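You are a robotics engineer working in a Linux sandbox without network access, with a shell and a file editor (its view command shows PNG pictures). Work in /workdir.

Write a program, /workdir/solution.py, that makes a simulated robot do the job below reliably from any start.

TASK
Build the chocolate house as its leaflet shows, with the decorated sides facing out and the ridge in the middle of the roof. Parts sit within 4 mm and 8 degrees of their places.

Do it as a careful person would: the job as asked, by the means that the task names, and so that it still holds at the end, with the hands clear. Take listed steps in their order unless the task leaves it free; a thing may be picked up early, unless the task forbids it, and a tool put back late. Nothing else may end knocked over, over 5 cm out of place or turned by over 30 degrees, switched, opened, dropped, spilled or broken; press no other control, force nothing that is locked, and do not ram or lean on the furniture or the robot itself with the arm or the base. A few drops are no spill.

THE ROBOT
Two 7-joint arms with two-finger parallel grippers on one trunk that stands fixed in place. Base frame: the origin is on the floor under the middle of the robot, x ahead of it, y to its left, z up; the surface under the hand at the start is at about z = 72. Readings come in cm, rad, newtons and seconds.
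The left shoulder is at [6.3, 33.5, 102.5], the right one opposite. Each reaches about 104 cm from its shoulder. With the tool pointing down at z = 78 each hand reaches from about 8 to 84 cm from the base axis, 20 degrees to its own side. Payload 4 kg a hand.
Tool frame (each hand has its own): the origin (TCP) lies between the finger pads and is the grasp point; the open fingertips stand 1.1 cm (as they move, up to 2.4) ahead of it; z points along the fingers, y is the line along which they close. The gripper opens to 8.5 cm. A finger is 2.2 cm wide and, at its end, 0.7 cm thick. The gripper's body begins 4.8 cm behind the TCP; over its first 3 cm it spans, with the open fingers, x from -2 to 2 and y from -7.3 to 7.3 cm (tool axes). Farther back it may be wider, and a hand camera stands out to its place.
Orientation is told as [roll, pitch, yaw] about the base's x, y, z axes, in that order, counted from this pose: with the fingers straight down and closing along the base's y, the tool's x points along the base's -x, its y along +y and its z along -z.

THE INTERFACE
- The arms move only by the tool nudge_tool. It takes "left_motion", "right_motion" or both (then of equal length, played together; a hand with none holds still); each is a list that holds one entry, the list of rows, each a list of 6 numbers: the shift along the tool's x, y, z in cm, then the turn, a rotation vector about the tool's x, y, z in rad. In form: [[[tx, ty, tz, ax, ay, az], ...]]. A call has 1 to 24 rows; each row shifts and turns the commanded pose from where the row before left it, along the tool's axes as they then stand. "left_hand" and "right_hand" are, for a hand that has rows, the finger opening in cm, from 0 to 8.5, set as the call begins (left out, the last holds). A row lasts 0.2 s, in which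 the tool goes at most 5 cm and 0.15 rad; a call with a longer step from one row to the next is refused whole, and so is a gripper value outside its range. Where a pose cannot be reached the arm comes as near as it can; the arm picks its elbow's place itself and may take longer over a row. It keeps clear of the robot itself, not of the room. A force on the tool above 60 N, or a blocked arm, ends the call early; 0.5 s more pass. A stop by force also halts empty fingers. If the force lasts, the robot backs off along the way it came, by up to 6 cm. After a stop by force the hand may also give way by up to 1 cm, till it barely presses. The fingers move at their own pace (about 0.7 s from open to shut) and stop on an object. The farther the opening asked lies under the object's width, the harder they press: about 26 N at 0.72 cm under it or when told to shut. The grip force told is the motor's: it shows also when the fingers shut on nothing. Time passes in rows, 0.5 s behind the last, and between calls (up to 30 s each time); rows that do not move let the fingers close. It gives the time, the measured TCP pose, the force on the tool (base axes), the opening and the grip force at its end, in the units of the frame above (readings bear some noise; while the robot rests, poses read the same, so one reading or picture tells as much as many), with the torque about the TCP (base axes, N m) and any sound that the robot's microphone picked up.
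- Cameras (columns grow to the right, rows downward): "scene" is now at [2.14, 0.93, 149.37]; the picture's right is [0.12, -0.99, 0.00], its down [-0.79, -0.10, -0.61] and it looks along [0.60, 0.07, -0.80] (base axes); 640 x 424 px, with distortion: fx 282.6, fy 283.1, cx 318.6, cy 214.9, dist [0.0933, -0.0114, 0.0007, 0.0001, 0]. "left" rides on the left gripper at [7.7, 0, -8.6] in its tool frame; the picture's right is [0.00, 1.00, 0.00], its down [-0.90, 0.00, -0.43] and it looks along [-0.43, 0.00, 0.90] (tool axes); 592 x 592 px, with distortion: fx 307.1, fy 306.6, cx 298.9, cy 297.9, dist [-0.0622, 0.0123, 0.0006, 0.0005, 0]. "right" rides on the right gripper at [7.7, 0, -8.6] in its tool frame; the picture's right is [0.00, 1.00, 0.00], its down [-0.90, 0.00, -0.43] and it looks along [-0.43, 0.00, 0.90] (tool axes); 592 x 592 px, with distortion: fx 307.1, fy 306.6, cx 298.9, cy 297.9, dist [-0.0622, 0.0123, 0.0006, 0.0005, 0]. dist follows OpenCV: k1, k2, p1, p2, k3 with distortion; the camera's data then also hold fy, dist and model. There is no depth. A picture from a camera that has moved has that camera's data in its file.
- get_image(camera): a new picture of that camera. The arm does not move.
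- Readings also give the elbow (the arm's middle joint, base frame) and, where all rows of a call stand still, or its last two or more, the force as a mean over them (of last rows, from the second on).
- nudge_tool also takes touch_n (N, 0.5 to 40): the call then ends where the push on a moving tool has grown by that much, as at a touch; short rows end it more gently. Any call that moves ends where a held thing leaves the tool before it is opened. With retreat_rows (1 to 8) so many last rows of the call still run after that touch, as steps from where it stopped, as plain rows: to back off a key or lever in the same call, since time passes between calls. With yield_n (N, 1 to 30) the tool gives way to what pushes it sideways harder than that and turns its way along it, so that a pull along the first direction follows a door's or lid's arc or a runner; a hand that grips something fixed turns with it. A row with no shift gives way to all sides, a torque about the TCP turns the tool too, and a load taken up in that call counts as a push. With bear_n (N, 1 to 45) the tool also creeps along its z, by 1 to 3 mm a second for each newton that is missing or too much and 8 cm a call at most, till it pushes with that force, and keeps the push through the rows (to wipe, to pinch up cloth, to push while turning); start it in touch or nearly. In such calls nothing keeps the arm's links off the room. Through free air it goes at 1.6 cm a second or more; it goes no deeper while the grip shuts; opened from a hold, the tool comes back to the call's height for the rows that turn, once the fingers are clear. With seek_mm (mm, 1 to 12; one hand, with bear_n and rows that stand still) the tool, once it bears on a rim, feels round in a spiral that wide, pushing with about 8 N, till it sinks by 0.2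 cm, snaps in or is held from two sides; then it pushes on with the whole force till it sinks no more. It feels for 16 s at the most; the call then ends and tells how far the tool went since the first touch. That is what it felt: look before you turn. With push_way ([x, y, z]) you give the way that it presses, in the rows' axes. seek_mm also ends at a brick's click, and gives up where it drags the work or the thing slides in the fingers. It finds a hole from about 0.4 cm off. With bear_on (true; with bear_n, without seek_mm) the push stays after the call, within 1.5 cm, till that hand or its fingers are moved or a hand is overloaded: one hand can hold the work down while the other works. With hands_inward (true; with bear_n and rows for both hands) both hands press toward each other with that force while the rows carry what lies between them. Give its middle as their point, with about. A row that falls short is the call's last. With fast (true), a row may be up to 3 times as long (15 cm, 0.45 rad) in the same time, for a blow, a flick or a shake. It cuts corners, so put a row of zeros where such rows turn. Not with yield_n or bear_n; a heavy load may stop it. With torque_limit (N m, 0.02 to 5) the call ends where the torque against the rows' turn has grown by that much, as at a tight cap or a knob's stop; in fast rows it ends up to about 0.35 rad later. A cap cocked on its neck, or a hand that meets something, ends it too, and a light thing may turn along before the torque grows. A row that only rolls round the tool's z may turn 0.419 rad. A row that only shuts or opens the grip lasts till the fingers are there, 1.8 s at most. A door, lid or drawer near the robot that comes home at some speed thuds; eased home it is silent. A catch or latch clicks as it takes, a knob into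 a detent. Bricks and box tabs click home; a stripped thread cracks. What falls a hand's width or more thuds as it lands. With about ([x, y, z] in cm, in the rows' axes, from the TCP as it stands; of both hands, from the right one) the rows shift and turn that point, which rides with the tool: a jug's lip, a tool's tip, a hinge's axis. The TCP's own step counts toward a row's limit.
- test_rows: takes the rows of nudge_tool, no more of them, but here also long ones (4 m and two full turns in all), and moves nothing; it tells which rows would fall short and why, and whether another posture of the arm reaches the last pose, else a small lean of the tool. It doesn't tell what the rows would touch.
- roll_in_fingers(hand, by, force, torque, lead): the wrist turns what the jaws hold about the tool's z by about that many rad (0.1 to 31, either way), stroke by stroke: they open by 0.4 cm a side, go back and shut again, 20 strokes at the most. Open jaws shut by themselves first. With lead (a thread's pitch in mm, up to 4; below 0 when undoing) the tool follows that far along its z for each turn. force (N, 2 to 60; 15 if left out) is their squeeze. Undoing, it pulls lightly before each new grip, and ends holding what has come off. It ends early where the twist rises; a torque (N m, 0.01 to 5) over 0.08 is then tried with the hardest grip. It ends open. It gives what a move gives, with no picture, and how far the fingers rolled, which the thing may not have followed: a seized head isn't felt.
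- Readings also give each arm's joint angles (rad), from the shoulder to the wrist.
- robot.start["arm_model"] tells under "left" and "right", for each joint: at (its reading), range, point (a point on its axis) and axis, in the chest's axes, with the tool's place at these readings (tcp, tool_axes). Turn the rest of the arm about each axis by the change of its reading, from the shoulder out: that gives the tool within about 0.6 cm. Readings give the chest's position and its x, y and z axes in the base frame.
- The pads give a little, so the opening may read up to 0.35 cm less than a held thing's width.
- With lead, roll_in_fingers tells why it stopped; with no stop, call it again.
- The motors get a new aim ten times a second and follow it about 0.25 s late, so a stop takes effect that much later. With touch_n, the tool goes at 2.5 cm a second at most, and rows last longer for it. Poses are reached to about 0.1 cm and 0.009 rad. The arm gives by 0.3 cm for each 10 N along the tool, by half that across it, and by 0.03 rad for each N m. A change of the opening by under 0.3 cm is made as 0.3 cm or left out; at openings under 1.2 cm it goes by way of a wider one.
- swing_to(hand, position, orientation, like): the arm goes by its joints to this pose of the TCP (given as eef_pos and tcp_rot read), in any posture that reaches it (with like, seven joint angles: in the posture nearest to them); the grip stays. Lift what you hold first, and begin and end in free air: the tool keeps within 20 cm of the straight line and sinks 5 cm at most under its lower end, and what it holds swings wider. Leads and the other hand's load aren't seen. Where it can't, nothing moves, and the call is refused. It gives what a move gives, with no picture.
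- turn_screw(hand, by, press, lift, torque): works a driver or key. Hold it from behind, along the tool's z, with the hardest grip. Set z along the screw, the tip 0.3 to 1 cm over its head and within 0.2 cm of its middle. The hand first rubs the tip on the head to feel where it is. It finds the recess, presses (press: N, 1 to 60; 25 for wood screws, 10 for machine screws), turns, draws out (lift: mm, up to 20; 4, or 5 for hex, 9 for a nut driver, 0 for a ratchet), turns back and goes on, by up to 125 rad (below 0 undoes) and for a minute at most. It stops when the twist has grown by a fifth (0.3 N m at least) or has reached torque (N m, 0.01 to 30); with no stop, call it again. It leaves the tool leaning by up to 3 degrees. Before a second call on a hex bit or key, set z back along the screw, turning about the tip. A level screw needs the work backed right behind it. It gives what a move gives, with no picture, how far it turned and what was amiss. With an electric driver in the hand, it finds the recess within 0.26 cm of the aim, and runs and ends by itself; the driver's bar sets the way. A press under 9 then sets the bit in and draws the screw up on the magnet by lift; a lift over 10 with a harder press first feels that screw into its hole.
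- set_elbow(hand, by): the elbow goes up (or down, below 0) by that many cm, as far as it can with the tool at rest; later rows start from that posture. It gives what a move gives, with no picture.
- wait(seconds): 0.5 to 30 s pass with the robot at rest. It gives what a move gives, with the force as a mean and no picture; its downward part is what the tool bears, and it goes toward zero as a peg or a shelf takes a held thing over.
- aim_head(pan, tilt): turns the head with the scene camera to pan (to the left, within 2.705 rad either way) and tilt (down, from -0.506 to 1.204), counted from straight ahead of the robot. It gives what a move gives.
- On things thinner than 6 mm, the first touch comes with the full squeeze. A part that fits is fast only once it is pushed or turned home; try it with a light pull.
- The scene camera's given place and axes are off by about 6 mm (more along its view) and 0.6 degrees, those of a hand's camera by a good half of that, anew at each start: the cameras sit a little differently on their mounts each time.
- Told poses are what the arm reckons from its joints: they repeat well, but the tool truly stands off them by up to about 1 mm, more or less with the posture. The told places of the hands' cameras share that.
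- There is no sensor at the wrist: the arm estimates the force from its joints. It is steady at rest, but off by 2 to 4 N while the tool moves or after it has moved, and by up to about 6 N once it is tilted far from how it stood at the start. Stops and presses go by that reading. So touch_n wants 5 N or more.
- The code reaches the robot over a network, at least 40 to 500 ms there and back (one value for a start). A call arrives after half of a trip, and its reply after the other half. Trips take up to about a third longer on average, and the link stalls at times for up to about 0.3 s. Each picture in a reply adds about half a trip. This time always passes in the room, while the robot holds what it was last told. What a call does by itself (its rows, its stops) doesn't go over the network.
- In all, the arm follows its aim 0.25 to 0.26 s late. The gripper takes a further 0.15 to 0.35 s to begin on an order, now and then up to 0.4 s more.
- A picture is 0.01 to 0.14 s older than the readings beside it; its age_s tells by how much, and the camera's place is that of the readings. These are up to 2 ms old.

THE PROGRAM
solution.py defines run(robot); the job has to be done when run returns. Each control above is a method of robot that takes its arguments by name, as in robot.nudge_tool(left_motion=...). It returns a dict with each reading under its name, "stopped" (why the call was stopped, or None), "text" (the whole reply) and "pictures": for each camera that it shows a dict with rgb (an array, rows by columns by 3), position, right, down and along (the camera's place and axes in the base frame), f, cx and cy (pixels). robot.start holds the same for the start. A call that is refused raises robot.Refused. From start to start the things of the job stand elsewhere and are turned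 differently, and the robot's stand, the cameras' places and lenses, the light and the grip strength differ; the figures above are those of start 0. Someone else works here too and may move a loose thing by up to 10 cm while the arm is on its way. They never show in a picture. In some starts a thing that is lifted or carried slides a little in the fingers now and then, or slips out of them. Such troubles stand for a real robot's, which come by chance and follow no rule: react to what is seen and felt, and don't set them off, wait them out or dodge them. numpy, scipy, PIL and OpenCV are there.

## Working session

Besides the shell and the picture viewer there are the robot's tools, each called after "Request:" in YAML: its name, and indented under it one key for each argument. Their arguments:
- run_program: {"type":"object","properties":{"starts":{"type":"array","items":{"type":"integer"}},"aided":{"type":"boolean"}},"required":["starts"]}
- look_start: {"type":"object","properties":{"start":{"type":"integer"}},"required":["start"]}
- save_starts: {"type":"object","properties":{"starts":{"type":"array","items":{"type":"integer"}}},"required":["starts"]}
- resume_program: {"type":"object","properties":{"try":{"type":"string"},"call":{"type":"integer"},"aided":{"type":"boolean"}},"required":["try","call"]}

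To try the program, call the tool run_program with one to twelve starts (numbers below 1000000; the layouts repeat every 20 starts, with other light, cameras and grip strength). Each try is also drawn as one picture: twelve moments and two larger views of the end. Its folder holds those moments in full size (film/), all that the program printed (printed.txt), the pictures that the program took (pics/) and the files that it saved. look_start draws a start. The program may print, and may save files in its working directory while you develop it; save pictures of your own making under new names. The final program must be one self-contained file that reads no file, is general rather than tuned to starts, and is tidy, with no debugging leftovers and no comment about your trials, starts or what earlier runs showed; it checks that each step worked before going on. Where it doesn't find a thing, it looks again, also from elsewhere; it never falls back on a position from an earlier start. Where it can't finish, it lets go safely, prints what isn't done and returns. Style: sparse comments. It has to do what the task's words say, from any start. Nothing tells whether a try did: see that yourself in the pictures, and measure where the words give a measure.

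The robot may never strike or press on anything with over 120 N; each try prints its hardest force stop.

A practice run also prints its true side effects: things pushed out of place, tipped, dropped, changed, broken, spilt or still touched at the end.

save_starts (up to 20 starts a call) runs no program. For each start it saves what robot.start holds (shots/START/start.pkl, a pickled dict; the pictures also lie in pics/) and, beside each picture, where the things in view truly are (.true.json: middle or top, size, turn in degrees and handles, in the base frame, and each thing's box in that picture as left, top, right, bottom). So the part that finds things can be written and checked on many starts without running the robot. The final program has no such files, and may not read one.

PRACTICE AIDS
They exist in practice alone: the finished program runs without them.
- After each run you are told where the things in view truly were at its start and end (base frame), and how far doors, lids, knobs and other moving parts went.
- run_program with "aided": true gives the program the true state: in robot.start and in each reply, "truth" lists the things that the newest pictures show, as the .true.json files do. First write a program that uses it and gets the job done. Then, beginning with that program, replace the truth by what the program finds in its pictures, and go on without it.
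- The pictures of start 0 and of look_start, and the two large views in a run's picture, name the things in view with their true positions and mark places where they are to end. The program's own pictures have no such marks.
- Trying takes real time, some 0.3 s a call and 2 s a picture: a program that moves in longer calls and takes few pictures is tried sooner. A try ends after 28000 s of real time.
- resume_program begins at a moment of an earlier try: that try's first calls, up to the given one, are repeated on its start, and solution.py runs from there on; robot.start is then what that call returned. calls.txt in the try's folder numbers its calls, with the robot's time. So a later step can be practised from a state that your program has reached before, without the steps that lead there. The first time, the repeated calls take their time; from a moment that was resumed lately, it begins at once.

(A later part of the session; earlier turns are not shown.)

```bash
cd /workdir && cat src/d_plan.py
```

```text
# ---------------------------------------------------------------- planning

class Grip:
    """The tool's pose on a part, the width it closes to, and the shift that frees the fingers."""

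    def __init__(self, tip, ahead, closing, width, away, play=1.4, cost=0.0, pinch=0):
        self.pose = frame(np.array([np.cross(closing, ahead), closing, ahead]).T, tip - fingertip(width) * ahead)
        self.width, self.opening = width, round(min(8.5, width + play), 1)
        self.away, self.cost = shift(*(away @ self.pose[:3, :3])), cost
        self.direction, self.pinch = tuple(self.pose[:3, 1:3].round(3).ravel() + 0.0), pinch


# For each part: the axis along which the fingers close, the width there, the middle of what they press on, and a cost.
# A tree's rim has twenty sides; it spins in the fingers unless they lie on its flats.
PINCHES = {
    "wall": [(Y, 0.6, (0, 0, 2.0), 0)],
    "gable": [(Y, 0.6, (0, 0, 4.0), 0)],
    "door": [(X, 2.8, (0, 0, 2.1), 0), (Y, 0.6, (0, 0, 2.0), 1.5)],
    "roof slab": [(Y, 0.6, (0, 0, 2.0), 0)],
    "ridge": [(X, 2.2, (0, 0, 4.0), 0), (Y, 2.2, (0, 0, 4.0), 0)],
    "tree": [(turn("z", yaw)[:3, 0], 3.55, (0, 0, 1.2), 0) for yaw in (9, 99)],
    "fence": [(X, 6.2, (0, 0, 1.3), 0), (Y, 0.6, (0, 0, 1.0), 1.5)],
}
# More of them for parts that have fallen.
SPARE_PINCHES = {
    "wall": [(Z, 5.7, (0, 0, 2.05), 0), (X, 5.4, (0, 0, -0.3), 2)]
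    + [p for k in (-1, 1) for p in ((Z, 5.7, (k * 1.8, 0, 2.05), 0.5), (Z, 4.77, (k * 4.0, 0, 2.52), 1.5),
                                    (Y, 0.6, (k * 2.5, 0, 2.0), 1))],
    "gable": [(X, 6.0, (0, 0, -0.4), 0)]
    + [p for k in (-1, 1) for p in ((unit(k * X - Z), 0.6, (k * 5.4, 0, 4.7), 3), (Y, 0.6, (k * 2.8, 0, 3.0), 1))],
    "door": [(X, 2.8, (0, 0, 1.0), 0.3), (Z, 5.07, (0, 0, 1.73), 1), (X, 2.0, (0, 0, -0.3), 2)],
    "roof slab": [(Z, 6.9, (x, 0, 2.65), abs(x) / 4) for x in (0, -2.5, 2.5, -5, 5)]
    + [(Y, 0.6, (x, 0, z), 1) for x, z in ((-2.5, 2.65), (2.5, 2.65), (0, 5.2), (0, -0.2))],
    "ridge": [(X, 3.85, (0, y, 0.1), 2) for y in (0, -4, 4)],
    "tree": [(turn("z", yaw)[:3, 0], 3.55, (0, 0, 1.2), 0) for yaw in range(27, 180, 18) if yaw != 99],
    "fence": [(Z, 3.7, (x, 0, 1.05), 1.5) for x in (-0.65, 0.65)] + [(X, 4.0, (0, 0, -0.3), 2)],
}


def pad_contact(shape, grip):
    """The area with which the weaker pad lies on the part."""
    tip = fingertip(grip.width)
    pad = np.array(list(product(np.arange(-1, 1.05, 0.1), [0], tip - np.arange(0.05, 3.3, 0.1))))
    areas = []
    for side in (-1, 1):
        P = apply(grip.pose, pad + side * (grip.width / 2 - 0.15) * Y)
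        inside = np.maximum.reduceat(P @ shape.planes[:, :3].T + shape.planes[:, 3], shape.starts, axis=1).min(1) < 0
        areas.append(0.01 * inside.sum() * (inside[pad[:, 2] > tip - 1.6].any()))
    return min(areas)


def tips(name, closing, middle, ahead, cost, fallen):
    """Places for the fingertips when they come to the pinch along ahead, and the way on which they leave."""
    across = np.cross(closing, ahead)
    if closing is Y and name in TAB_LENGTH:
        outline = middle - ahead * (20 - SHAPES[name].cast(middle - 20 * ahead, ahead[None])[0][0])
        depths = (3.0, 2.0, 1.2) if fallen else [1.4 if cost else 3.0] * int(ahead[2] < 0.3)
        return [outline + depth * ahead for depth in depths], (4 + abs(ahead[0])) * Z if ahead[2] < -0.7 else -4.5 * ahead
    places = [middle + a * ahead + b * across for a in (1.3, 0.9, 0.5, 0.2) for b in (0, -0.7, 0.7)]
    if fallen and name in TAB_LENGTH and abs(ahead[1]) > 0.4:
        # For a plate that lies flat, the fingertips' leading corner stops short of its far face.
        places += [middle + np.sign(ahead[1]) * (depth * Y - 1.1 * np.sign(across[1]) * across) + b * np.cross(closing, Y)
                   for depth in (0.22, 0.1, -0.04) for b in (0, -0.45, 0.45, -0.9, 0.9)]
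    return places, 3.5 * Z if ahead[2] < -0.95 else -3.5 * ahead


@lru_cache(maxsize=None)
def grips(name, fallen=False):
    shape, found = SHAPES[name], []
    for k, (closing, width, middle, cost) in enumerate(PINCHES[name] + SPARE_PINCHES[name] * fallen):
        for degrees in (*range(-180, 180, 15), -8, 8):
            ahead = Rot.from_rotvec(np.radians(degrees) * closing).apply(Y if closing[2] else -Z).round(9)
            places, away = tips(name, closing, np.array(middle), ahead, cost, fallen)
            for tip in places:
                grip = Grip(tip, ahead, closing, width, away)
                area = pad_contact(shape, grip)
                if area > 0.17 and gap(gripper(round(width + 0.3, 1)), grip.pose, shape, np.eye(4), 0.2) > 0.1:
                    total = cost + 0.8 / area + 0.3 * abs((tip - middle) @ np.cross(closing, ahead))
                    found += [Grip(tip, ahead, side * closing, width, away, play, total + 2 * (1.4 - play), k)
                              for side in (-1, 1) for play in (1.4, 0.7)[:1 + fallen]]
    return sorted(found, key=lambda grip: grip.cost)


def best_few(name, count, usable):
    """Of all the grips on a part, the best few usable ones for each pinch and direction."""
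    found, counts = [], Counter()
    for grip in grips(name, True):
        if counts[grip.direction, grip.pinch] < count and usable(grip):
            counts[grip.direction, grip.pinch] += 1
            found.append(grip)
    return found


def free_grips(part, obstacles):
    """The grips on a loose part for which there is room."""
    def usable(grip):
        T = part.pose @ grip.pose
        return T[2, 2] < -0.1 and all(clearance([(gripper(w), T)], obstacles, 0.1) > 0.05 for w in (grip.opening, grip.width))

    return best_few(part.name, 3, usable)


@lru_cache(maxsize=None)
def top_grips(name):
    """The grips that leave the part's foot free."""
    return best_few(name, 3, lambda grip: grip.pose[2, 2] < -0.6 and grip.opening > grip.width + 1
                    and apply(grip.pose, gripper(grip.width).corners)[:, 2].min() > 0.1)


def takeovers(name, hold, width):
    """The grips with which a part can be taken from a hand that stands at hold in the part's frame."""
    return (g for g in top_grips(name) if gap(gripper(g.opening), [g.pose, g.pose @ g.away], gripper(width), hold, 0.6) >= 0.5)


class Seat:
    """A pose on a board in which a part is to be let go, and the pose it then comes to rest in.
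    Place is the place in the house that it fills, if any."""

    def __init__(self, board, local, rest, place=None, slotted=True, lead=(0, 0, 0), cost=0.0):
        self.board, self.local, self.rest, self.place = board, local, rest, place
        self.slotted, self.lead, self.cost = slotted, np.array(lead), cost

    @property
    def pose(self):
        return self.board.pose @ self.local

    @property
    def hover(self):
        return raised(self.pose, 1.25 if self.slotted else 0.9)

    @property
    def entry(self):
        return shift(*(self.board.pose[:3, :3] @ self.lead)) @ raised(self.hover, 0.3)


def seats(base, place, leans=(0,)):
    name, T = PLACES[place]
    if name == "roof slab":
        return [Seat(base, T @ propped(a) @ F, T @ F, place, False, cost=a / 40)
                for a in (0, 10, 21, 27, 33) for F in (np.eye(4), flipped(name, "y"))]
    lead = 0.6 * unit((T[:3, 3] - HOUSE_Y * Y) * (1, 1, 0))
    return [Seat(base, S @ turn("x", lean), S, place, name != "ridge", lead, abs(lean) / 2)
            for S in (T @ turn("z", a) for a in SYMMETRY.get(name, [0])) for lean in (leans if name in TAB_LENGTH else [0])]


def spare_seats(part, things):
    """The free slots of the holders that take the part, to grip it anew there."""
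    found = []
    for holder in things:
        for name, x, y in STOCK.get(holder.name, []):
            fits = name == part.name or TAB_LENGTH.get(part.name, 99) < TAB_LENGTH.get(name, 0)
            if fits and not any(t.parent is holder and near(t.local, spot(x, y), 2, 360) for t in things):
                found += [Seat(holder, spot(x, y, a), spot(x, y, a), cost=4.0) for a in SYMMETRY.get(part.name, (0, 180))]
    return found


def niches(part, base, things):
    """The poses in which the part would rest in the house or in a holder, where no other is."""
    found = [seat for place, (name, _) in enumerate(PLACES) if name == part.name for seat in seats(base, place) if not seat.cost]
    poses = [seat.board.pose @ seat.rest for seat in found + spare_seats(part, things)]
    return [T for T in poses if all(norm(apply(T, part.shape.centre) - t.middle) > 2 for t in things)]


def effort(arm, poses):
    """Joint angles for the tool's poses, and how awkward each is."""
    lean = np.degrees(np.arccos(np.clip(-poses[:, 2, 2], -1, 1)))
    q, margin = np.zeros((len(poses), 7)), np.zeros(len(poses))
    if (lean < 100).any():
        q[lean < 100], margin[lean < 100] = arm.solve(poses[lean < 100])
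    cost = (lean / 50) ** 2 + 12 * np.maximum(0, 0.45 - margin) ** 2 + 3 * np.maximum(0, q[:, 0] - 0.6) ** 2
    return q, np.where(margin > 0.05, cost, np.inf)


def squeeze_cost(arm, T, beyond, grip, q, obstacles):
    """What it costs to work at T: the open fingers come or go there, and the tool also passes the poses beyond."""
    way = np.array([T, *between(T, T @ grip.away, 3), *beyond])
    room = clearance([(gripper(grip.width), T), (gripper(grip.opening), way)], obstacles, 0.7)
    if room < 0.05:
        return np.inf
    joints, margin = arm.solve(way[[0, 3, -1]], q)
    if margin.min() < 0.03 or clearance(arm.bodies(T, joints[0])[-2:], obstacles, 0.7) < 0.5:
        return np.inf
    return 4 * (0.7 - room) ** 2


def cheapest(bounds, extra):
    """The index and total of the least bounds[index] + extra(index), asking for as few extras as it can."""
    best, least = None, np.inf
    for flat in np.argsort(bounds, axis=None):
        index = np.unravel_index(flat, bounds.shape)
        if bounds[index] >= least - 0.1:
            break
        total = bounds[index] + extra(*index)
        if total < least:
            best, least = index, total
    return best, least


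def meetings(arm, obstacles):
    """Poses in free air, with joint angles and cost, in which the arm can hold its part out to the other hand."""
    shape, in_hand = arm.load
    turns = Rot.random(500, random_state=0).as_matrix()
    starts = np.array([frame(R, (x, 0, TABLE_Z + 19)) @ shift(*-shape.centre) for R in turns for x in (40, 48)])
    tools = starts @ inv(in_hand)
    inward = -tools[:, 1, 2] * arm.outward
    starts, tools = starts[inward > 0.3], tools[inward > 0.3]
    q, cost = effort(arm, tools)
    good = (k for k in np.argsort(cost)
            if cost[k] < 4 and clearance(arm.bodies(tools[k], q[k], load=arm.load), obstacles, 3) >= 3)
    return [(starts[k], q[k], cost[k]) for k in islice(good, 60)]


def covered(part, things):
    """Whether something rests on the part."""
    lifted = [raised(part.pose, height) for height in (0.4, 0.8, 1.2)]
    return any(gap(part.shape, lifted, t.shape, t.pose, 0.1) < min(0, gap(part.shape, part.pose, t.shape, t.pose, 0.1)) - 0.15
               for t in things if t.name in PINCHES)


class Plan:
    """A grip with which the arm gets a part from where it is, even the other hand, to one of the seats.
    Without seats, it is a grip to pick the part up and hand it over."""

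    def __init__(self, arm, part, choices, obstacles):
        self.arm, self.part, self.cost, self.watched = arm, part, np.inf, False
        held, giver = arm.held is part, arm.other if arm.other.held is part else None
        others = [t for t in obstacles if t is not part]
        options = [arm.grip] if held else free_grips(part, others) if part.loose else grips(part.name)
        if giver:
            hold = inv(part.pose) @ giver.pose
            options = list(takeovers(part.name, hold, giver.grip.width))
            starts = meetings(giver, others)
        elif not held and covered(part, others):
            return
        else:
            # A plate has play in its slot: leaning it there gives the arm some more reach.
            leans = (0, -4, 4, -7, 7) if part.name in ("gable", "roof slab") and part.root.name in STOCK else (0,)
            starts = [(part.pose @ turn("x", lean), lean, abs(lean) / 4) for lean in leans]
        if not options or not starts:
            return
        G = np.array([inv(part.pose) @ arm.pose] if held else [g.pose for g in options])
        _, kinds, alike = np.unique([g.direction for g in options], True, True, axis=0)

        def efforts(poses):
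            q, cost = effort(arm, (np.array(poses)[:, None] @ G[kinds]).reshape(-1, 4, 4))
            return q.reshape(len(poses), -1, 7)[:, alike.ravel()], cost.reshape(len(poses), -1)[:, alike.ravel()]

        @lru_cache(maxsize=None)
        def picking(k, g):
            T, q = starts[k][0] @ G[g], pick_q[k, g]
            if giver:
                arms = ghosts(giver.bodies(starts[k][0] @ hold, starts[k][1]))
                return squeeze_cost(arm, T, [T @ shift(z=-8)], options[g], q, others + arms)
            return 0.0 if held else squeeze_cost(arm, T, [raised(T, 1.5)], options[g], q, others)

        @lru_cache(maxsize=None)
        def putting(s, g):
            if not choices:
                return 0.0 if any(takeovers(part.name, G[g], options[g].width)) else np.inf
            seat = choices[s]
            eye = apply(seat.hover @ G[g], arm.camera[:3, 3])
            sight = apply(seat.hover, part.shape.centre) - eye
            blind = trace([(t.shape, t.pose) for t in others], eye, unit(sight)[None])[1][0] < norm(sight)
            return 1.5 * blind + squeeze_cost(arm, seat.pose @ G[g], [seat.entry @ G[g]], options[g], put_q[s, g], others)

        pick_q, pick = (arm.joints[None, None], np.zeros((1, 1))) if held else efforts([start[0] for start in starts])
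        put_q, put = efforts([seat.pose for seat in choices]) if choices else (pick_q[:1], np.zeros((1, len(G))))
        pick = pick + [g.cost for g in options] + [[start[2]] for start in starts]
        for ahead in part.tried:
            pick += 2 * ((part.pose @ G)[:, :3, 2] @ ahead > 0.9)
        put = put + ([[seat.cost] for seat in choices] or 0) + abs(part.pose[1, 3] - arm.points[1, 1]) / 40

        def extra(k, s, g):
            return picking(k, g) + putting(s, g) if picking(k, g) < np.inf else np.inf

        best, self.cost = cheapest(pick[:, None] + put, extra)
        if best:
            k, s, g = best
            self.grip, self.seat = options[g], choices[s] if choices else None
            self.pick_q, self.put_q = pick_q[k, g], put_q[s, g]
            self.lean, self.meeting = (0, (starts[k][0] @ hold, starts[k][1])) if giver else (starts[k][1], None)


def laid_flat(part, middle, obstacles):
    """A copy of the part that lies level with its middle over the point; None if it would not stay so."""
    R = part.pose[:3, :3]
    up = R[:, abs(R[2]).argmax()] if part.name not in TAB_LENGTH else R[:, 1]
    R = Rot.align_vectors(Z, up * np.sign(up[2]))[0].as_matrix() @ R
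    depth = trace([(t.shape, t.pose) for t in obstacles], np.r_[middle[:2], TABLE_Z + 30], unit(np.r_[np.eye(3), -np.eye(3)] - 40 * Z))[1]
    floor = TABLE_Z + 30 - depth.max()
    T = frame(R, middle) @ shift(*-part.shape.centre)
    twin = Thing(part.name, T)
    twin.set_down(raised(T, floor + 0.04 - apply(T, part.shape.corners)[:, 2].min()))
    return twin if clearance([(part.shape, twin.pose)], obstacles, 0.1) > 0 else None


def pushing_pose(arms, part, way, length, others):
    """An arm, with its pose and joint angles, whose shut fingers can push the part so far along the level way."""
    P = apply(part.pose, part.shape.points)
    P = P[abs((P - part.middle) @ np.cross(way, Z)) < 0.7]
    rear = P[(P @ way).argmin()]
    turns = [frame(np.array([way, np.cross(Z, way), Z]).T) @ turn("x", sideways) @ turn("y", ahead) @ turn("z", yaw) @ frame(DOWN)
             for sideways, ahead, yaw in product((0, -20, 20), (0, -15, 15, 30), range(0, 360, 90))]
    tip = np.array(list(product((-1.1, 1.1), (-0.8, 0.8), [fingertip(0)])))
    for depth in (1.0, 0.6, 0.35, 0.15):
        poses = np.array([shift(*rear - way * (0.3 + (apply(T, tip) @ way).max()) - Z * (depth + apply(T, tip)[:, 2].min())) @ T
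                          for T in turns])
        options = [(cost, arm, T, q) for arm in arms for T, q, cost in zip(poses, *effort(arm, poses)) if cost < np.inf]
        for _, arm, T, q in sorted(options, key=first):
            T = next((B for B in (shift(*-back * way) @ T for back in (0, 0.3, 0.6)) if clearance([(gripper(0), B)], [part], 0.2) > 0.1), None)
            if T is not None and clearance(arm.bodies([raised(T, 3), T, *between(T, shift(*way * (length + 0.4)) @ T, 8)], q, 0), others, 0.1) > 0.05:
                return arm, T, q
    return None


def shoves(arms, part, others, leeway):
    """Pushes that bring a fallen part to where it can be gripped, the shortest first. A board in its way
    may be pushed along, by no more than the leeway."""
    ways = [k * unit(axis * (1, 1, 0)) for axis in part.pose[:3, :3].T if abs(axis[2]) < 0.75 for k in (-1, 1)]
    for length, way in product((2, 3, 4, 6, 8, 11), ways):
        path = between(part.pose, shift(*way * length) @ part.pose, 2 * length)
        met = [t for t in others if gap(part.shape, path, t.shape, t.pose, 0.1) < min(0, gap(part.shape, part.pose, t.shape, t.pose, 0.1)) - 0.15]
        if all(t.name in ("base", *STOCK) and length <= leeway for t in met):
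            twin = laid_flat(part, part.middle + way * length, others)
            start = twin and pushing_pose(arms, part, way, length, others)
            if start and any(Plan(arm, twin, [], others).cost < np.inf for arm in arms):
                yield *start, way * (length + 0.4), met


def ghosts(bodies):
    return [Thing("ghost", poses[0], shape=shape) for shape, poses in bodies]


def exits(arm, T, q, obstacles, berth, opening=None, height=0.0):
    """Poses in free air that the tool gets to in a straight line from T, those nearest to the height first."""
    ahead = np.arctan2(*(arm.points[1] - T[:3, 3])[1::-1])
    sideways = [(0, 0)] + [(r * np.cos(ahead + a), r * np.sin(ahead + a))
                           for r, angles in ((3.5, (0, 1, -1, 2, -2, 3)), (8, (0, 1, -1)), (14, (0,))) for a in angles]
    steps = sorted(((*side, up) for side in sideways for up in (0, 2.5, 5, 8, 11, 15, 20)),
                   key=lambda s: 1.5 * norm(s[:2]) + abs(s[2] - height) + 9 * (s[2] < height))
    ends = np.array([shift(*step) @ T for step in steps])
    needed = min(0.4, clearance(arm.bodies(T, q, opening, arm.load), obstacles, 0.5) - 0.05)
    for end, joints, margin in zip(ends, *arm.solve(ends, q)):
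        if margin > 0 and clearance(arm.bodies(end, joints, opening, arm.load), obstacles, berth) >= berth:
            way = between(T, end, int(apart(T, end)[0]) + 1)
            if clearance(arm.bodies(way, [q, joints], opening, arm.load), obstacles, 0.5) >= needed:
                yield end, joints


def sweep(arm, start, q0, end, q1):
    """The tool's poses, and the joint angles, on the way by the joints from one posture to another."""
    count = int(max(apart(start, end)[0] / 1.9, apart(start, end)[1] / 3.8, abs(q1 - q0).max() / 0.065)) + 1
    share = np.arange(count + 1)[:, None] / count
    q = q0 + share * (q1 - q0)
    T = arm.forward(q)[0]
    a, b = untwist(inv(T[0]) @ start), untwist(inv(T[-1]) @ end)
    return np.array([t @ twist(a + s * (b - a)) for t, s in zip(T, share)]), q


def route(arm, goal, q, obstacles, opening=None):
    """A clear way through free air from near the tool to near the goal, and the posture at its end."""
    berth = 1.5 if arm.held else 2.5
    if clearance(arm.bodies(goal, q, opening, arm.load), obstacles, 0.5) < 0.5:
        return None
    outs = list(islice(exits(arm, arm.pose, arm.joints, obstacles, berth), 0, 24, 3))
    ins = list(islice(exits(arm, goal, q, obstacles, berth, opening), 0, 24, 3))

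    def length(A, B):
        """With a part in the hand, a step toward the table's front edge counts more."""
        return apart(A, B)[0] + 2 * max(0, (A - B)[0, 3]) * bool(arm.held)

    pairs = sorted(product(outs, ins), key=lambda p: length(arm.pose, p[0][0]) + length(goal, p[1][0]))
    stops = np.array([shift(x, y * arm.outward, z) @ arm.pose for y in (15, 30, 0) for z in (0, 12) for x in (0, -12, 12)])
    detours = [[(T, joints)] for T, joints, margin in zip(stops, *arm.solve(stops, arm.joints)) if margin > 0.05]
    for via, count in [([], 64), ([(arm.parked, arm.PARKED)], 24)] + [(via, 3) for via in detours]:
        for out, into in pairs[:count]:
            stops = [out, *via, into]
            poses, joints = (np.concatenate(a) for a in zip(*[sweep(arm, *a, *b) for a, b in zip(stops, stops[1:])]))
            if clearance(arm.bodies(poses, joints, opening, arm.load), obstacles, berth) >= berth - 0.3:
                return np.array([*poses[:-1:2], poses[-1]]), into[1]
    return None


def viewpoints(arm, target, distances, elevations):
    """Poses of the tool from which its camera sees the target beside the fingers, the easiest first."""
    poses = np.array([shift(*target) @ turn("z", azimuth) @ turn("y", -90 - elevation) @ turn("z", roll)
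                      @ shift(z=-distance) @ turn("x", -12) @ inv(arm.camera)
                      for azimuth, elevation, distance, roll in product(
                          range(0, 360, 20), elevations, distances, range(0, 360, 90))])
    q, cost = effort(arm, poses)
    return [(poses[k], q[k], cost[k]) for k in np.argsort(cost) if cost[k] < np.inf]
```

```bash
cd /workdir && sed -n 1,330p src/e_build.py
```

```text
# ---------------------------------------------------------------- getting about

class Robot:
    """The two arms and the things that they know of."""

    def __init__(self, robot):
        self.robot = robot
        self.arms = left, right = Arm(robot, "left"), Arm(robot, "right")
        left.other, right.other = right, left
        self.things = []
        for name in ("base", "roof holder", "wall holder", "leaflet", "ridge"):
            thing = Thing(name, spot(55, 0, z=TABLE_Z), berth=1.5 * (name == "leaflet"))
            thing.lost = True
            self.things += [thing] + [Thing(part, spot(x, y), thing) for part, x, y in STOCK.get(name, [])]
        self.base = self.things[0]

    def room(self):
        return [t for t in self.things if not t.lost and not t.root.lost]

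    def obstacles(self, arm, with_other=True):
        return [t for t in self.room() if t is not arm.held] + [arm.other.hand, *arm.other.links] * with_other

    def travel(self, arm, goal, q, opening=None):
        way = route(arm, goal, q, self.obstacles(arm), opening)
        for mover in (arm.other, arm, arm.other):
            if way is None and self.park(mover):
                way = route(arm, goal, q, self.obstacles(arm), opening)
        if way is None:
            raise Trouble(f"there is no clear way for the {arm.side} arm")
        poses, joints = way
        if not near(arm.pose, poses[0], 0.5, 2) and not arm.move(poses[0], step=2.0):
            raise Trouble(f"the {arm.side} arm met something")
        if not arm.move(poses[1:], opening=opening):
            raise Trouble(f"the {arm.side} arm met something")
        if not near(arm.pose, poses[-1], 0.8, 3) or (not arm.held and abs(arm.joints - joints).max() > 0.6):
            arm.swing(poses[-1], joints)
        if not near(arm.pose, poses[-1], 0.8, 3):
            raise Trouble(f"the {arm.side} arm fell short")
        if not near(poses[-1], goal, 0.1, 1):
            self.creep(arm, goal)

    def approach(self, arm, T, q, opening=None, height=0.0):
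        """Travels to free air near the pose."""
        others = self.obstacles(arm, arm.other.held is not None)
        for goal, joints in exits(arm, T, arm.solve(T, q)[0][0], others, 2.5, opening, height):
            return self.travel(arm, goal, joints, opening)
        raise Trouble(f"the {arm.side} hand cannot get to its work")

    def creep(self, arm, poses):
        start = arm.pose
        if not arm.move(poses, step=0.5, touch_n=9):
            arm.move(between(arm.pose, start, int(apart(arm.pose, start)[0] / 2) + 1)[0], step=0.5)
            raise Trouble(f"the {arm.side} hand touched something")

    def park(self, arm):
        """Takes the arm out to its side, with a part no farther than the table goes; returns whether it moved."""
        goal, q = arm.parked, arm.PARKED
        if arm.held:
            goal = frame(arm.pose[:3, :3], (self.base.middle[0] - 8, self.base.middle[1] + 18 * arm.outward, TABLE_Z + 22))
            q = arm.solve(goal, arm.joints)[0][0]
        way = None if near(arm.pose, goal, 3, 10) else route(arm, goal, q, self.obstacles(arm))
        return way is not None and arm.move(way[0][0], step=2.0) and arm.move(way[0][1:])

    def clear_view(self):
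        for arm in self.arms + self.arms[:1]:
            if not arm.held:
                self.park(arm)

    def watch(self, arm, ghost, merit, elevations, keep_off=(), aside=-99):
        """Brings the arm's camera to where it would see most of the ghost, weighing directions by their merit.
        Its wrist stays so far to its own side. Returns whether there was such a place."""
        target = apply(ghost.pose, ghost.shape.centre * (1, 1, 0.5))
        obstacles = self.obstacles(arm) + list(keep_off)
        scene = [t for t in self.obstacles(arm.other, False) if not near(t.pose, ghost.pose, 0.1, 1)] + [*keep_off[:1], ghost]

        def worth(T, q, cost):
            way = apply(T, arm.camera[:3, 3]) - target
            return merit(unit(way)) / norm(way) / (1 + 0.15 * cost + 0.05 * norm(q - arm.joints))

        def seen(T):
            camera = copy(arm.lens)
            camera.told, camera.bodies = T @ arm.camera, [(gripper(8.5), T)]
            return 5 + len(Edges(camera, [ghost], scene).pixels)

        def free(T, q, _):
            bodies = arm.bodies(T, q, 8.5)
            return ((apply(T, -20 * Z) - target)[1] * arm.outward > aside
                    and clearance(bodies, [], 10) >= 10 and clearance(bodies, obstacles, 4) >= 4)

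        views = sorted(viewpoints(arm, target, (27, 34, 41), elevations), key=lambda view: -worth(*view))
        views = [(arm.pose, arm.joints, -1)] * (arm.width > 8) + views
        best = [(seen(T) * worth(T, q, cost), T, q) for T, q, cost in islice((v for v in views if free(*v)), 60)]
        for _, T, q in sorted(best, key=lambda b: -b[0])[:6]:
            if T is not arm.pose and route(arm, T, q, self.obstacles(arm), 8.5):
                self.travel(arm, T, q, 8.5)
            if near(arm.pose, T, 1, 4):
                return True
        return False


# ---------------------------------------------------------------- finding and measuring

def level(node):
    """Puts a board's model flat on the table."""
    T = node.local
    node.local = spot(T[0, 3], T[1, 3], np.degrees(np.arctan2(T[1, 0], T[0, 0])),
                      TABLE_Z - (node.shape.low[2] if node.shape else 0))


def enough(thing):
    """The share of a thing's edges that has to show; those of the pale leaflet are faint."""
    return 0.45 if thing.name == "leaflet" else 0.6


class Surveyor(Robot):
    """Keeps the models of the things where the things are."""

    def __init__(self, robot):
        super().__init__(robot)
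        self.head = Thing("mount", np.eye(4))
        self.seen, self.outset = set(), None

    def overview(self, pan=0.05):
        self.robot.aim_head(pan=pan, tilt=0.92)
        return Picture(self.robot.get_image(camera="scene")["pictures"]["scene"], self.head, self.arms[0].both())

    def locate(self, thing, pictures, reach):
        """Searches the pictures for a thing within reach of where it was, and puts its model at the likeliest pose.
        Returns the share of its edges that show there."""
        group = [t for t in self.things if t.rides_on(thing) and (t is thing or not t.lost)]
        scene = [t for t in self.room() if t not in group]
        boards = [t for t in scene if t.name in ("base", *STOCK)]
        part, was = thing.name in PINCHES, thing.pose
        dropped = part and thing in self.seen
        step = 1.2 if part else 2.5
        places = thing.middle[:2] + list(product(np.arange(-(reach // step), reach // step + 1) * step, repeat=2))
        places = np.c_[places, np.full(len(places), TABLE_Z)]
        for board in boards * dropped:
            places[(abs(apply(inv(board.pose), places)) < board.shape.high)[:, :2].all(1), 2] = board.pose[2, 3]
        moves = np.tile(np.eye(4), (len(places), 1, 1))
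        moves[:, :3, 3] = places
        groups = [moves @ turn("z", yaw) @ T for T in postures(thing.shape, dropped) for yaw in range(0, 360, 15)]
        sway = spread((0.6, 0.6, 0.5), (9, 9, 6)) if dropped else spread((step / 2, step / 2, 0), (0, 0, 6))
        views, bodies = [Colours(p, scene) for p in pictures], [(t.shape, inv(was) @ t.pose) for t in group]
        if dropped:
            groups += [T[None] for T in (was, *niches(thing, self.base, scene))]
        if dropped and self.outset:
            views[0].discount(self.outset)
        found = scan(views, bodies, groups, sway)

        def judge(T):
            self.place(thing, T)
            free = {thing: spread(0.4, 5)} if dropped else {thing.root: spread((0.5, 0.5, 0), (0, 0, 2))}
            edges = share(fit(pictures, group, scene + group, free, list(free)))
            lifted = raised(thing.pose, 0.5 + TAB * (thing.pose[2, 2] > 0.9))
            if dropped and len(pictures) > 1 and clearance([(thing.shape, lifted)], boards, 0.1) <= 0:
                edges /= 2
            score = rating(views, bodies, thing.pose) * edges ** 2
            return (score, edges, thing.pose) if score > 0 else (0, 0, was)

        likely = [T for score, T in found[:6] if score > max(0, 0.6 * found[0][0])] + [was] * dropped
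        best = max([(0, 0, was)] + [judge(T) for T in likely], key=first)
        if dropped and best[0]:
            best = max([best] + [judge(best[2] @ flipped(thing.name, axis)) for axis in "xyz"], key=first)
        self.place(thing, best[2])
        return best[1]

    def place(self, thing, pose):
        if thing.name in PINCHES:
            thing.set_down(pose)
        else:
            thing.local = pose

    def find(self, thing):
        """Looks for a lost thing with the head, then with a hand from one side after another.
        A part that has fallen must show in three pictures of a hand."""
        fallen = thing.name in PINCHES and thing in self.seen
        was = raised(thing.pose, fallen * min(0, TABLE_Z + 4 - thing.middle[2]))
        for pan, reach in ((0.05, 22), (0.25, 8), (-0.15, 48)) if thing in self.seen else ((0.05, 48), (-0.15, 48)):
            self.clear_view()
            self.place(thing, was)
            edges, pictures = self.locate(thing, [self.overview(pan)], reach), []
            for looks_left in range(5, -1, -1):
                if edges > enough(thing) and len(pictures) >= 3 * fallen:
                    thing.lost = False
                    self.seen.update(t for t in self.things if t.rides_on(thing))
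                    return self.settle(thing, pictures) if fallen else None
                if edges < 0.4:
                    self.place(thing, was)
                if looks_left:
                    pictures = pictures[-2:] + self.look_at(thing, pictures)
                    edges = self.locate(thing, pictures, 5 if edges > 0.5 else 16) if pictures else 0
        self.place(thing, was)
        raise Stuck(f"the {thing.name} is not to be found")

    def look_at(self, thing, earlier):
        """A picture of the thing by the nearer free hand, from another side than the earlier ones."""
        def merit(direction):
            fresh = min([norm(direction - unit(p.pose[:3, 3] - thing.middle)) for p in earlier] + [0.8])
            return fresh ** 2 * (1.5 - (thing.name == "tree") * direction @ thing.pose[:3, 2])

        for arm in sorted(self.arms, key=lambda arm: abs(arm.points[1, 1] - thing.middle[1])):
            if not arm.held and self.watch(arm, Thing(thing.name, thing.pose), merit, (45, 60, 75)):
                return [arm.picture()]
        return []

    def settle(self, part, pictures):
        """Refines the pose of a fallen part, a tree's by the corners of its trunk, and rests it on what is under it."""
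        if part.name == "roof slab" and not grooves_in_front(pictures, part, self.room()):
            part.set_down(part.pose @ flipped(part.name, "z"))
        start, best = part.pose, (-1, None)
        for spin in range(0, 90, 9) if part.name == "tree" else [0]:
            part.set_down(start @ turn("z", spin))
            hits = fit(pictures, [part], self.room(), {part: spread(0.2, 3)})[part][0]
            best = max(best, (hits, part.pose), key=first)
        others = [t for t in self.room() if t is not part]
        clear = [height for height in np.arange(-0.3, 0.35, 0.04)
                 if clearance([(part.shape, raised(best[1], height + 0.04))], others, 0.1) > 0.02]
        part.set_down(raised(best[1], clear[0] if clear and clear[0] > -0.3 else 0))

    def measure(self, pictures, board, reach, depth=0.12):
        """Fits the board with all on it, as the first picture's arm reckons; raises Trouble if it has moved."""
        things = [t for t in self.room() if t.rides_on(board)]
        level(board)
        free = {board: spread((reach, reach, depth), (0.25, 0.25, 4 * reach)), **{p.slack: spread(0.2, 0.35) for p in pictures[1:]}}
        start, was, fits = [node.local for node in free], board.local, []
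        for searching in (False, True):
            for picture, node, local in zip(pictures, free, start):
                node.local = local
                if searching:
                    fit([picture], things, self.room(), {node: free[node]}, [node], (5, 3))
            found = fit(pictures, things, self.room(), free)
            fits.append((share(found) - 0.01 * searching, [node.local for node in free]))
        edges, locals_ = max(fits, key=first)
        for node, local in zip(free, locals_):
            node.local = local
        if edges < 0.68 and board.shape:
            fitted, board.local = board.local, was
            again = self.locate(board, pictures, 13)
            if again < edges + 0.1:
                board.local = fitted
            edges = max(edges, again)
        if edges < 0.5:
            board.local, (board if board.shape else things[0]).lost = was, True
            raise Trouble(f"the {things[0].name} is not where it was")
        if not near(board.local, was, 2.2, 8):
            raise Trouble(f"the {things[0].name} has moved")

    def review(self):
        """Checks with the head whether anything stands elsewhere now."""
        self.clear_view()
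        picture = self.overview()
        for root in {t.root: None for t in self.room() if t.root.name != "hand"}:
            things, was = [t for t in self.room() if t.rides_on(root)], root.local
            found = fit([picture], things, self.room(), {root: spread((0.7, 0.7, 0), (0, 0, 2))}, [root])
            if share(found) < enough(root) - 0.05:
                root.local = was
                (root if root.shape else things[0]).lost = sum(total for _, total in found.values()) > 40

    def calibrate(self, arm):
        """Finds how the hand's camera sits on its mount, from pictures of the base with the wrist rolled."""
        centre = self.base.pose[:3, 3]
        ahead = unit(unit((centre - arm.points[1]) * (1, 1, 0)) * 0.4 - Z)
        across = unit(np.cross(ahead, Z))
        T = frame(np.array([np.cross(across, ahead), across, ahead]).T, centre - 19 * ahead)
        T = min((T, T @ turn("z", 180)), key=lambda T: abs(arm.solve(T)[0][0, 6]))
        pictures, seen_from = [], []
        for roll in (-75, 0, 75):
            goal = T @ turn("z", roll)
            self.travel(arm, goal, arm.solve(goal)[0][0], 8.5)
            pictures.append(arm.picture())
            if len(pictures) == 1:
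                self.locate(self.base, pictures, 6)
            self.measure(pictures[-1:], self.base, 0.6, 0.7)
            seen_from.append(inv(self.base.pose) @ pictures[-1].pose)
        spreads = np.r_[spread((0.4, 0.4, 0.6), 0.5), spread((2, 2, 0.06), (0.3, 0.3, 5))]
        level(self.base)

        def errors(x):
            mount, base = twist(x[:6] * spreads[:6]), self.base.pose @ twist(x[6:] * spreads[6:])
            return np.concatenate([x] + [untwist(inv(p.told @ mount) @ base @ S) / spread(0.04, 0.1)
                                         for p, S in zip(pictures, seen_from)])

        result = least_squares(errors, np.zeros(12))
        if abs(result.fun).max() > 7:
            raise Trouble(f"the pictures of the {arm.side} hand disagree")
        arm.mount.local = twist(result.x[:6] * spreads[:6])
        self.base.local = self.base.local @ twist(result.x[6:] * spreads[6:])
        arm.calibrated = True
        self.park(arm)

    def calibrate_head(self):
        """Corrects the head camera's pose by the base, which the hands have measured, and the other things with it."""
        picture = self.overview()
        before = picture.pose
        if share(fit([picture], [self.base], self.room(), {self.head: spread(0.6, 0.7)}, [self.head])) < 0.6:
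            self.head.local = np.eye(4)
        correction = picture.pose @ inv(before)
        for root in {t.root for t in self.room()} - {self.base}:
            root.local = correction @ root.local
            level(root)
        self.outset = Colours(picture, self.room())

    def check_hold(self, arm, pictures):
        """Measures how the part lies in the fingers; returns whether it has slid."""
        pads = arm.held.parent
        was = pads.local
        close, *wide = (spread((by, 0.05, by), (0.05, degrees, 0.05)) for by, degrees in ((0.07, 0.8), (0.3, 2), (0.7, 7), (0.5, 25)))
        if refit(pictures, arm.held, pads, self.room(), close, wide) < 0.35:
            pads.local = was
        return not near(was, pads.local, 0.3, 3)


# ---------------------------------------------------------------- building

def sits(part, pose, rest):
    """Whether the part at that pose is as near to rest as the task asks. A tree's spin doesn't show."""
    if pose is None:
        return False
    distance, degrees = apart(pose @ shift(*part.shape.centre), rest @ shift(*part.shape.centre))
    if part.name == "tree":
        degrees = np.degrees(norm(pose[:3, 2] - rest[:3, 2]))
    return distance < (0.28 if part.name == "ridge" else 0.4) and degrees < 6


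class Builder(Surveyor):
    # Offsets (along, across, degrees) at which a part is offered to its slot. A tree can spin unseen in the fingers.
    OFFERS = [(0, 0, 0), (0.16, 0, 0), (-0.16, 0, 0), (0, 0.13, 0), (0, -0.13, 0), (0, 0, 0), (0.3, 0, 0), (-0.3, 0, 0)]
    SPINS = [(0, 0, 0), (0, 0, 0), (0, 0, 4), (0, 0, -4), (0.1, 0, 0), (-0.1, 0, 0), (0, 0.1, 0), (0, -0.1, 0), (0, 0, 8), (0, 0, -8)]
```

```bash
cd /workdir && sed -n 330,640p src/e_build.py
```

```text
    SPINS = [(0, 0, 0), (0, 0, 0), (0, 0, 4), (0, 0, -4), (0.1, 0, 0), (-0.1, 0, 0), (0, 0.1, 0), (0, -0.1, 0), (0, 0, 8), (0, 0, -8)]

    def __init__(self, robot):
        super().__init__(robot)
        self.built = {}

    def take(self, plan):
        arm, part, grip = plan.arm, plan.part, plan.grip
        giver = arm.other if plan.meeting else None

        def tool():
            return part.pose @ turn("x", plan.lean) @ grip.pose

        def look(reach):
            pictures = [giver.picture(), arm.picture()] if giver else [arm.picture()]
            if giver:
                self.check_hold(giver, pictures)
            else:
                self.measure(pictures, part.root, reach)
            return pictures

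        def close_in(poses):
            try:
                self.creep(arm, poses)
            except Trouble:
                part.lost |= not giver
                raise

        if giver:
            self.travel(giver, *plan.meeting)
        elif (part.middle - arm.other.pose[:3, 3])[1] * arm.outward < 12:
            self.park(arm.other)
        part.tried += [tool()[:3, 2]] * part.loose
        opening = min(8.5, round(grip.opening + 0.25 * abs(plan.lean), 1))
        self.approach(arm, tool() @ grip.away, plan.pick_q, opening, 0 if giver else 8)
        if plan.seat and not giver:
            self.post_watcher(plan)
        aside = self.leaning(part, grip, look(0.6))
        if aside:
            arm.set_fingers(min(8.5, round(opening + 2.2 * aside, 1)))
        arm.move(between(arm.pose, tool() @ grip.away, 2)[0], step=2.0)
        close_in([tool() @ grip.away] + [tool()] * (not part.loose and not giver))
        if part.loose or giver:
            look(0.35)
            close_in([tool() @ grip.away, tool()])
        elif not aside:
            look(0.25)
        if not near(arm.pose, tool(), 1.0, 5):
            raise Trouble(f"the {part.name} has moved")
        if not near(arm.pose, tool(), 0.2, 1.2):
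            arm.move(tool(), step=0.5)
        arm.set_fingers(0.0)
        if abs(arm.width - grip.width) > 0.35:
            self.release(arm, grip)
            part.lost = not giver
            raise Trouble(f"the fingers missed the {part.name}")
        up = Z if part.loose else part.pose[:3, 2] - np.radians(plan.lean) * part.pose[:3, 1]
        part.local = part.local @ turn("x", plan.lean)
        if giver:
            giver.let_go()
        self.clasp(arm, part, grip)
        if giver:
            self.release(giver, giver.grip)
        else:
            arm.move(shift(*1.5 * up) @ arm.pose, step=0.6)

    def leaning(self, part, grip, pictures):
        """How far a part in a holder leans toward a finger, if that matters. Closing fingers set it upright."""
        seen = self.seen_at(part, pictures) if part.root.name in STOCK else None
        aside = 0.0 if seen is None else abs((inv(part.pose @ grip.pose) @ seen @ grip.pose)[1, 3])
        return float(aside) if aside > 0.3 else 0.0

    def clasp(self, arm, part, grip):
        """The part rides with the hand from now on, squared by the pads."""
        pads = Thing("pads", shift(z=fingertip(grip.width) - 1.2), arm.hand)
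        ideal = inv(grip.pose)
        off = untwist(inv(pads.pose) @ part.pose @ inv(ideal) @ pads.local) * (1, 0, 1, 0, 1, 0)
        part.parent, part.local = pads, twist(off) @ inv(pads.local) @ ideal
        arm.held, arm.grip, part.tried = part, grip, []

    def release(self, arm, grip):
        if arm.held:
            arm.let_go()
        arm.set_fingers(grip.opening)
        arm.move(arm.pose @ grip.away, step=0.6)

    def post_watcher(self, plan):
        """Brings the other hand's camera to where it will see the part over its seat."""
        arm = plan.arm
        end = plan.seat.hover @ (inv(arm.load[1]) if arm.held else plan.grip.pose)
        poses, joints = sweep(arm, arm.pose, arm.joints, raised(end, 6), plan.put_q)
        keep_off = [ghost for T, q in [(end, plan.put_q), *zip(poses[::-5], joints[::-5])]
                    for ghost in ghosts(arm.bodies(T, q, plan.grip.opening))]
        plan.watched = self.watch(arm.other, Thing(plan.part.name, plan.seat.hover),
                                  lambda direction: 0.1 + min(0.7, abs(direction @ end[:3, 1])), (25, 36, 47), keep_off, 14)
        if not plan.watched:
            self.park(arm.other)

    def put(self, plan):
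        arm, part, seat = plan.arm, plan.part, plan.seat

        def tool(pose):
            return pose @ inv(part.pose) @ arm.pose

        def look(reach):
            pictures = [arm.picture(), arm.other.picture() if plan.watched else self.overview()]
            self.measure(pictures, seat.board, reach)
            return pictures

        def check_grip(reach):
            if self.check_hold(arm, look(reach)) and Plan(arm, part, [seat], self.room()).cost == np.inf:
                raise Trouble(f"the {part.name} has slid in the fingers")

        def home():
            sunk = apply(part.pose, part.shape.centre)[2] - apply(seat.pose, part.shape.centre)[2] < 0.35
            return sunk and (part.name == "tree" or near(part.pose, seat.pose, 0.6, 4.5))

        def lower(offset):
            arm.move(tool(raised(seat.pose, 0.0 if seat.slotted else 0.08) @ offset), step=0.2, touch_n=6)
            return home()

        def insert(offset):
            """A part that meets the slot's rim can give way in the fingers unfelt; that must still show once it is lifted."""
            above, hold = arm.pose, part.parent.local
            if not lower(offset):
                return False
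            self.check_hold(arm, look(0.25))
            if home():
                return True
            arm.move(above, step=0.5)
            part.parent.local = hold
            return not self.check_hold(arm, look(0.25)) and lower(offset)

        def offer(offset):
            for _ in range(3):
                check_grip(0.25)
                close = near(part.pose, seat.hover @ offset, 0.3, 1.5)
                arm.move(tool(seat.hover @ offset), step=0.5)
                if close:
                    break
            above, inside = arm.pose, False
            try:
                inside = insert(offset)
            finally:
                if not inside:
                    arm.move(above, step=0.5)
            return inside

        self.approach(arm, tool(seat.entry), plan.put_q, height=2.5)
        if not plan.watched:
            self.post_watcher(plan)
        check_grip(0.6)
        self.creep(arm, [tool(seat.entry), tool(seat.hover)])
        if not any(offer(spot(*offset)) for offset in (self.SPINS if part.name == "tree" else self.OFFERS)):
            if part.name == "tree":
                part.local = part.local @ turn("z", 18)
            raise Trouble(f"the {part.name} does not go in")
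        self.release(arm, arm.grip)
        part.parent, part.local = seat.board, seat.rest
        if seat.place is not None:
            self.built[seat.place] = part
        self.check_seated([part], look(0.25))

    def seen_at(self, part, pictures):
        """Where the pictures show the part; None if not near where it should be."""
        local = part.local
        agrees = refit(pictures, part, part, self.room(), spread(0.06, 1), [spread(0.25, 3), spread(0.5, 8)])
        pose, part.local = part.pose, local
        return pose if agrees > 0.35 else None

    def check_seated(self, parts, pictures):
        """Counts a part as lost if it seems out of place in the pictures, and then in new ones that are aimed at it."""
        for part in [part for part in parts if not sits(part, self.seen_at(part, pictures), part.pose)]:
            pose = self.seen_at(part, self.close_look(part) or pictures)
            if not sits(part, pose, part.pose):
                self.built = {place: t for place, t in self.built.items() if t is not part}
                part.set_down(part.pose if pose is None else pose)
                part.lost = True
                raise Trouble(f"the {part.name} does not sit right")

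    def close_look(self, thing):
        self.clear_view()
        pictures = self.look_at(thing, [])
        pictures += self.look_at(thing, pictures)
        if pictures:
            self.measure(pictures, thing.root, 0.6)
        return pictures

    def adopt(self, part):
        """Counts a part that has been found anew as built if it sits in its place."""
        for place in self.open_places():
            for seat in seats(self.base, place) if PLACES[place][0] == part.name else []:
                if part.loose and sits(part, part.pose, self.base.pose @ seat.rest):
                    part.parent, part.local, self.built[place] = self.base, seat.rest, part

    def best_plan(self, arms, part, choices):
        return min((Plan(arm, part, choices, self.room()) for arm in arms), key=lambda plan: plan.cost)

    def plan_for(self, arms, part, choices):
        """The best plan to get the part to one of the seats, if need be by way of a holder's slot."""
        plan = self.best_plan(arms, part, choices)
        if plan.cost < 8:
            return plan
        others = [t for t in self.room() if t is not part]
        stages = spare_seats(part, self.room())
        for seat in stages:
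            seat.cost += min(Plan(arm, Thing(part.name, seat.rest, seat.board), choices, others).cost for arm in self.arms)
        return self.best_plan(arms, part, choices + [seat for seat in stages if seat.cost < np.inf])

    def choose(self, places):
        """The plan for the next part of a step. A part that is held or has fallen goes first."""
        parts = [t for t in self.room() if t.name == PLACES[places[0]][0] and t not in self.built.values()]
        choices = [seat for place in places for seat in seats(self.base, place)]
        for arm in self.arms:
            if arm.held:
                choices = [seat for place in places for seat in seats(self.base, place, (0, -3.5, 3.5))]
                plan = self.plan_for([arm], arm.held, choices)
                return plan if plan.cost < 25 else self.plan_for([arm.other], arm.held, choices)
        for part in parts:
            if part.loose:
                plan = self.plan_for(self.arms, part, choices)
                return plan if plan.cost < 25 else self.best_plan(self.arms, part, [])
        plans = {(i, k): self.best_plan(self.arms, part, seats(self.base, place))
                 for i, part in enumerate(parts) for k, place in enumerate(places)}

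        def total(key):
            rest = plans.get((1 - key[0], 1 - key[1]))
            return plans[key].cost + (0.9 * min(rest.cost, 50) if rest else 0)

        plan = plans[min(plans, key=total)]
        return plan if plan.cost < np.inf else min((self.plan_for(self.arms, t, choices) for t in parts), key=lambda p: p.cost)

    def open_places(self):
        return [place for place in range(len(PLACES)) if place not in self.built]

    def advance(self):
        """Does the next thing that is needed; returns whether the house is finished."""
        for thing in self.things:
            if thing.lost:
                self.find(thing)
                self.adopt(thing)
        if not all(arm.calibrated for arm in self.arms):
            for arm in self.arms:
                if not arm.calibrated:
                    self.calibrate(arm)
            self.calibrate_head()
        places = self.open_places()
        if not places:
            return self.inspect()
        plan = self.choose([place for place in places if PLACES[place][0] == PLACES[places[0]][0]])
        if plan.cost == np.inf:
            plan.part.lost = plan.part.loose
            raise Trouble(f"there is no grip for the {plan.part.name}")
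        if not plan.arm.held:
            self.take(plan)
        if plan.seat:
            self.put(plan)
        return False

    def inspect(self):
        pictures = self.close_look(self.base)
        if pictures:
            self.check_seated(list(self.built.values()), pictures)
        return True

    def build(self):
        tries, trouble = Counter(), None
        while True:
            stage = len(self.built)
            tries[stage] += 1
            if tries[stage] > 12:
                raise Stuck(trouble or "no try brought it further")
            try:
                if trouble and tries[stage] % 3 == 0:
                    self.review()
                if self.advance():
                    return
            except Trouble as cause:
                trouble = cause

    def stand_down(self):
        """Lowers what a hand still holds till it rests, lets it go, and takes the hands away."""
        for arm in self.arms:
            with suppress(Trouble):
                if arm.held:
                    height = apply(arm.held.pose, arm.held.shape.corners)[:, 2].min() - TABLE_Z
                    arm.move(raised(arm.pose, -height), step=0.4, touch_n=6)
                    self.release(arm, arm.grip)
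        self.clear_view()


def run(robot):
    builder = Builder(robot)
    try:
        builder.build()
    except (Stuck, robot.Refused) as cause:
        missing = [PLACES[place][0] for place in builder.open_places()]
        print(f"Not finished: {cause}. Not in place: {', '.join(missing) or 'none that is known'}.")
    finally:
        builder.stand_down()
```

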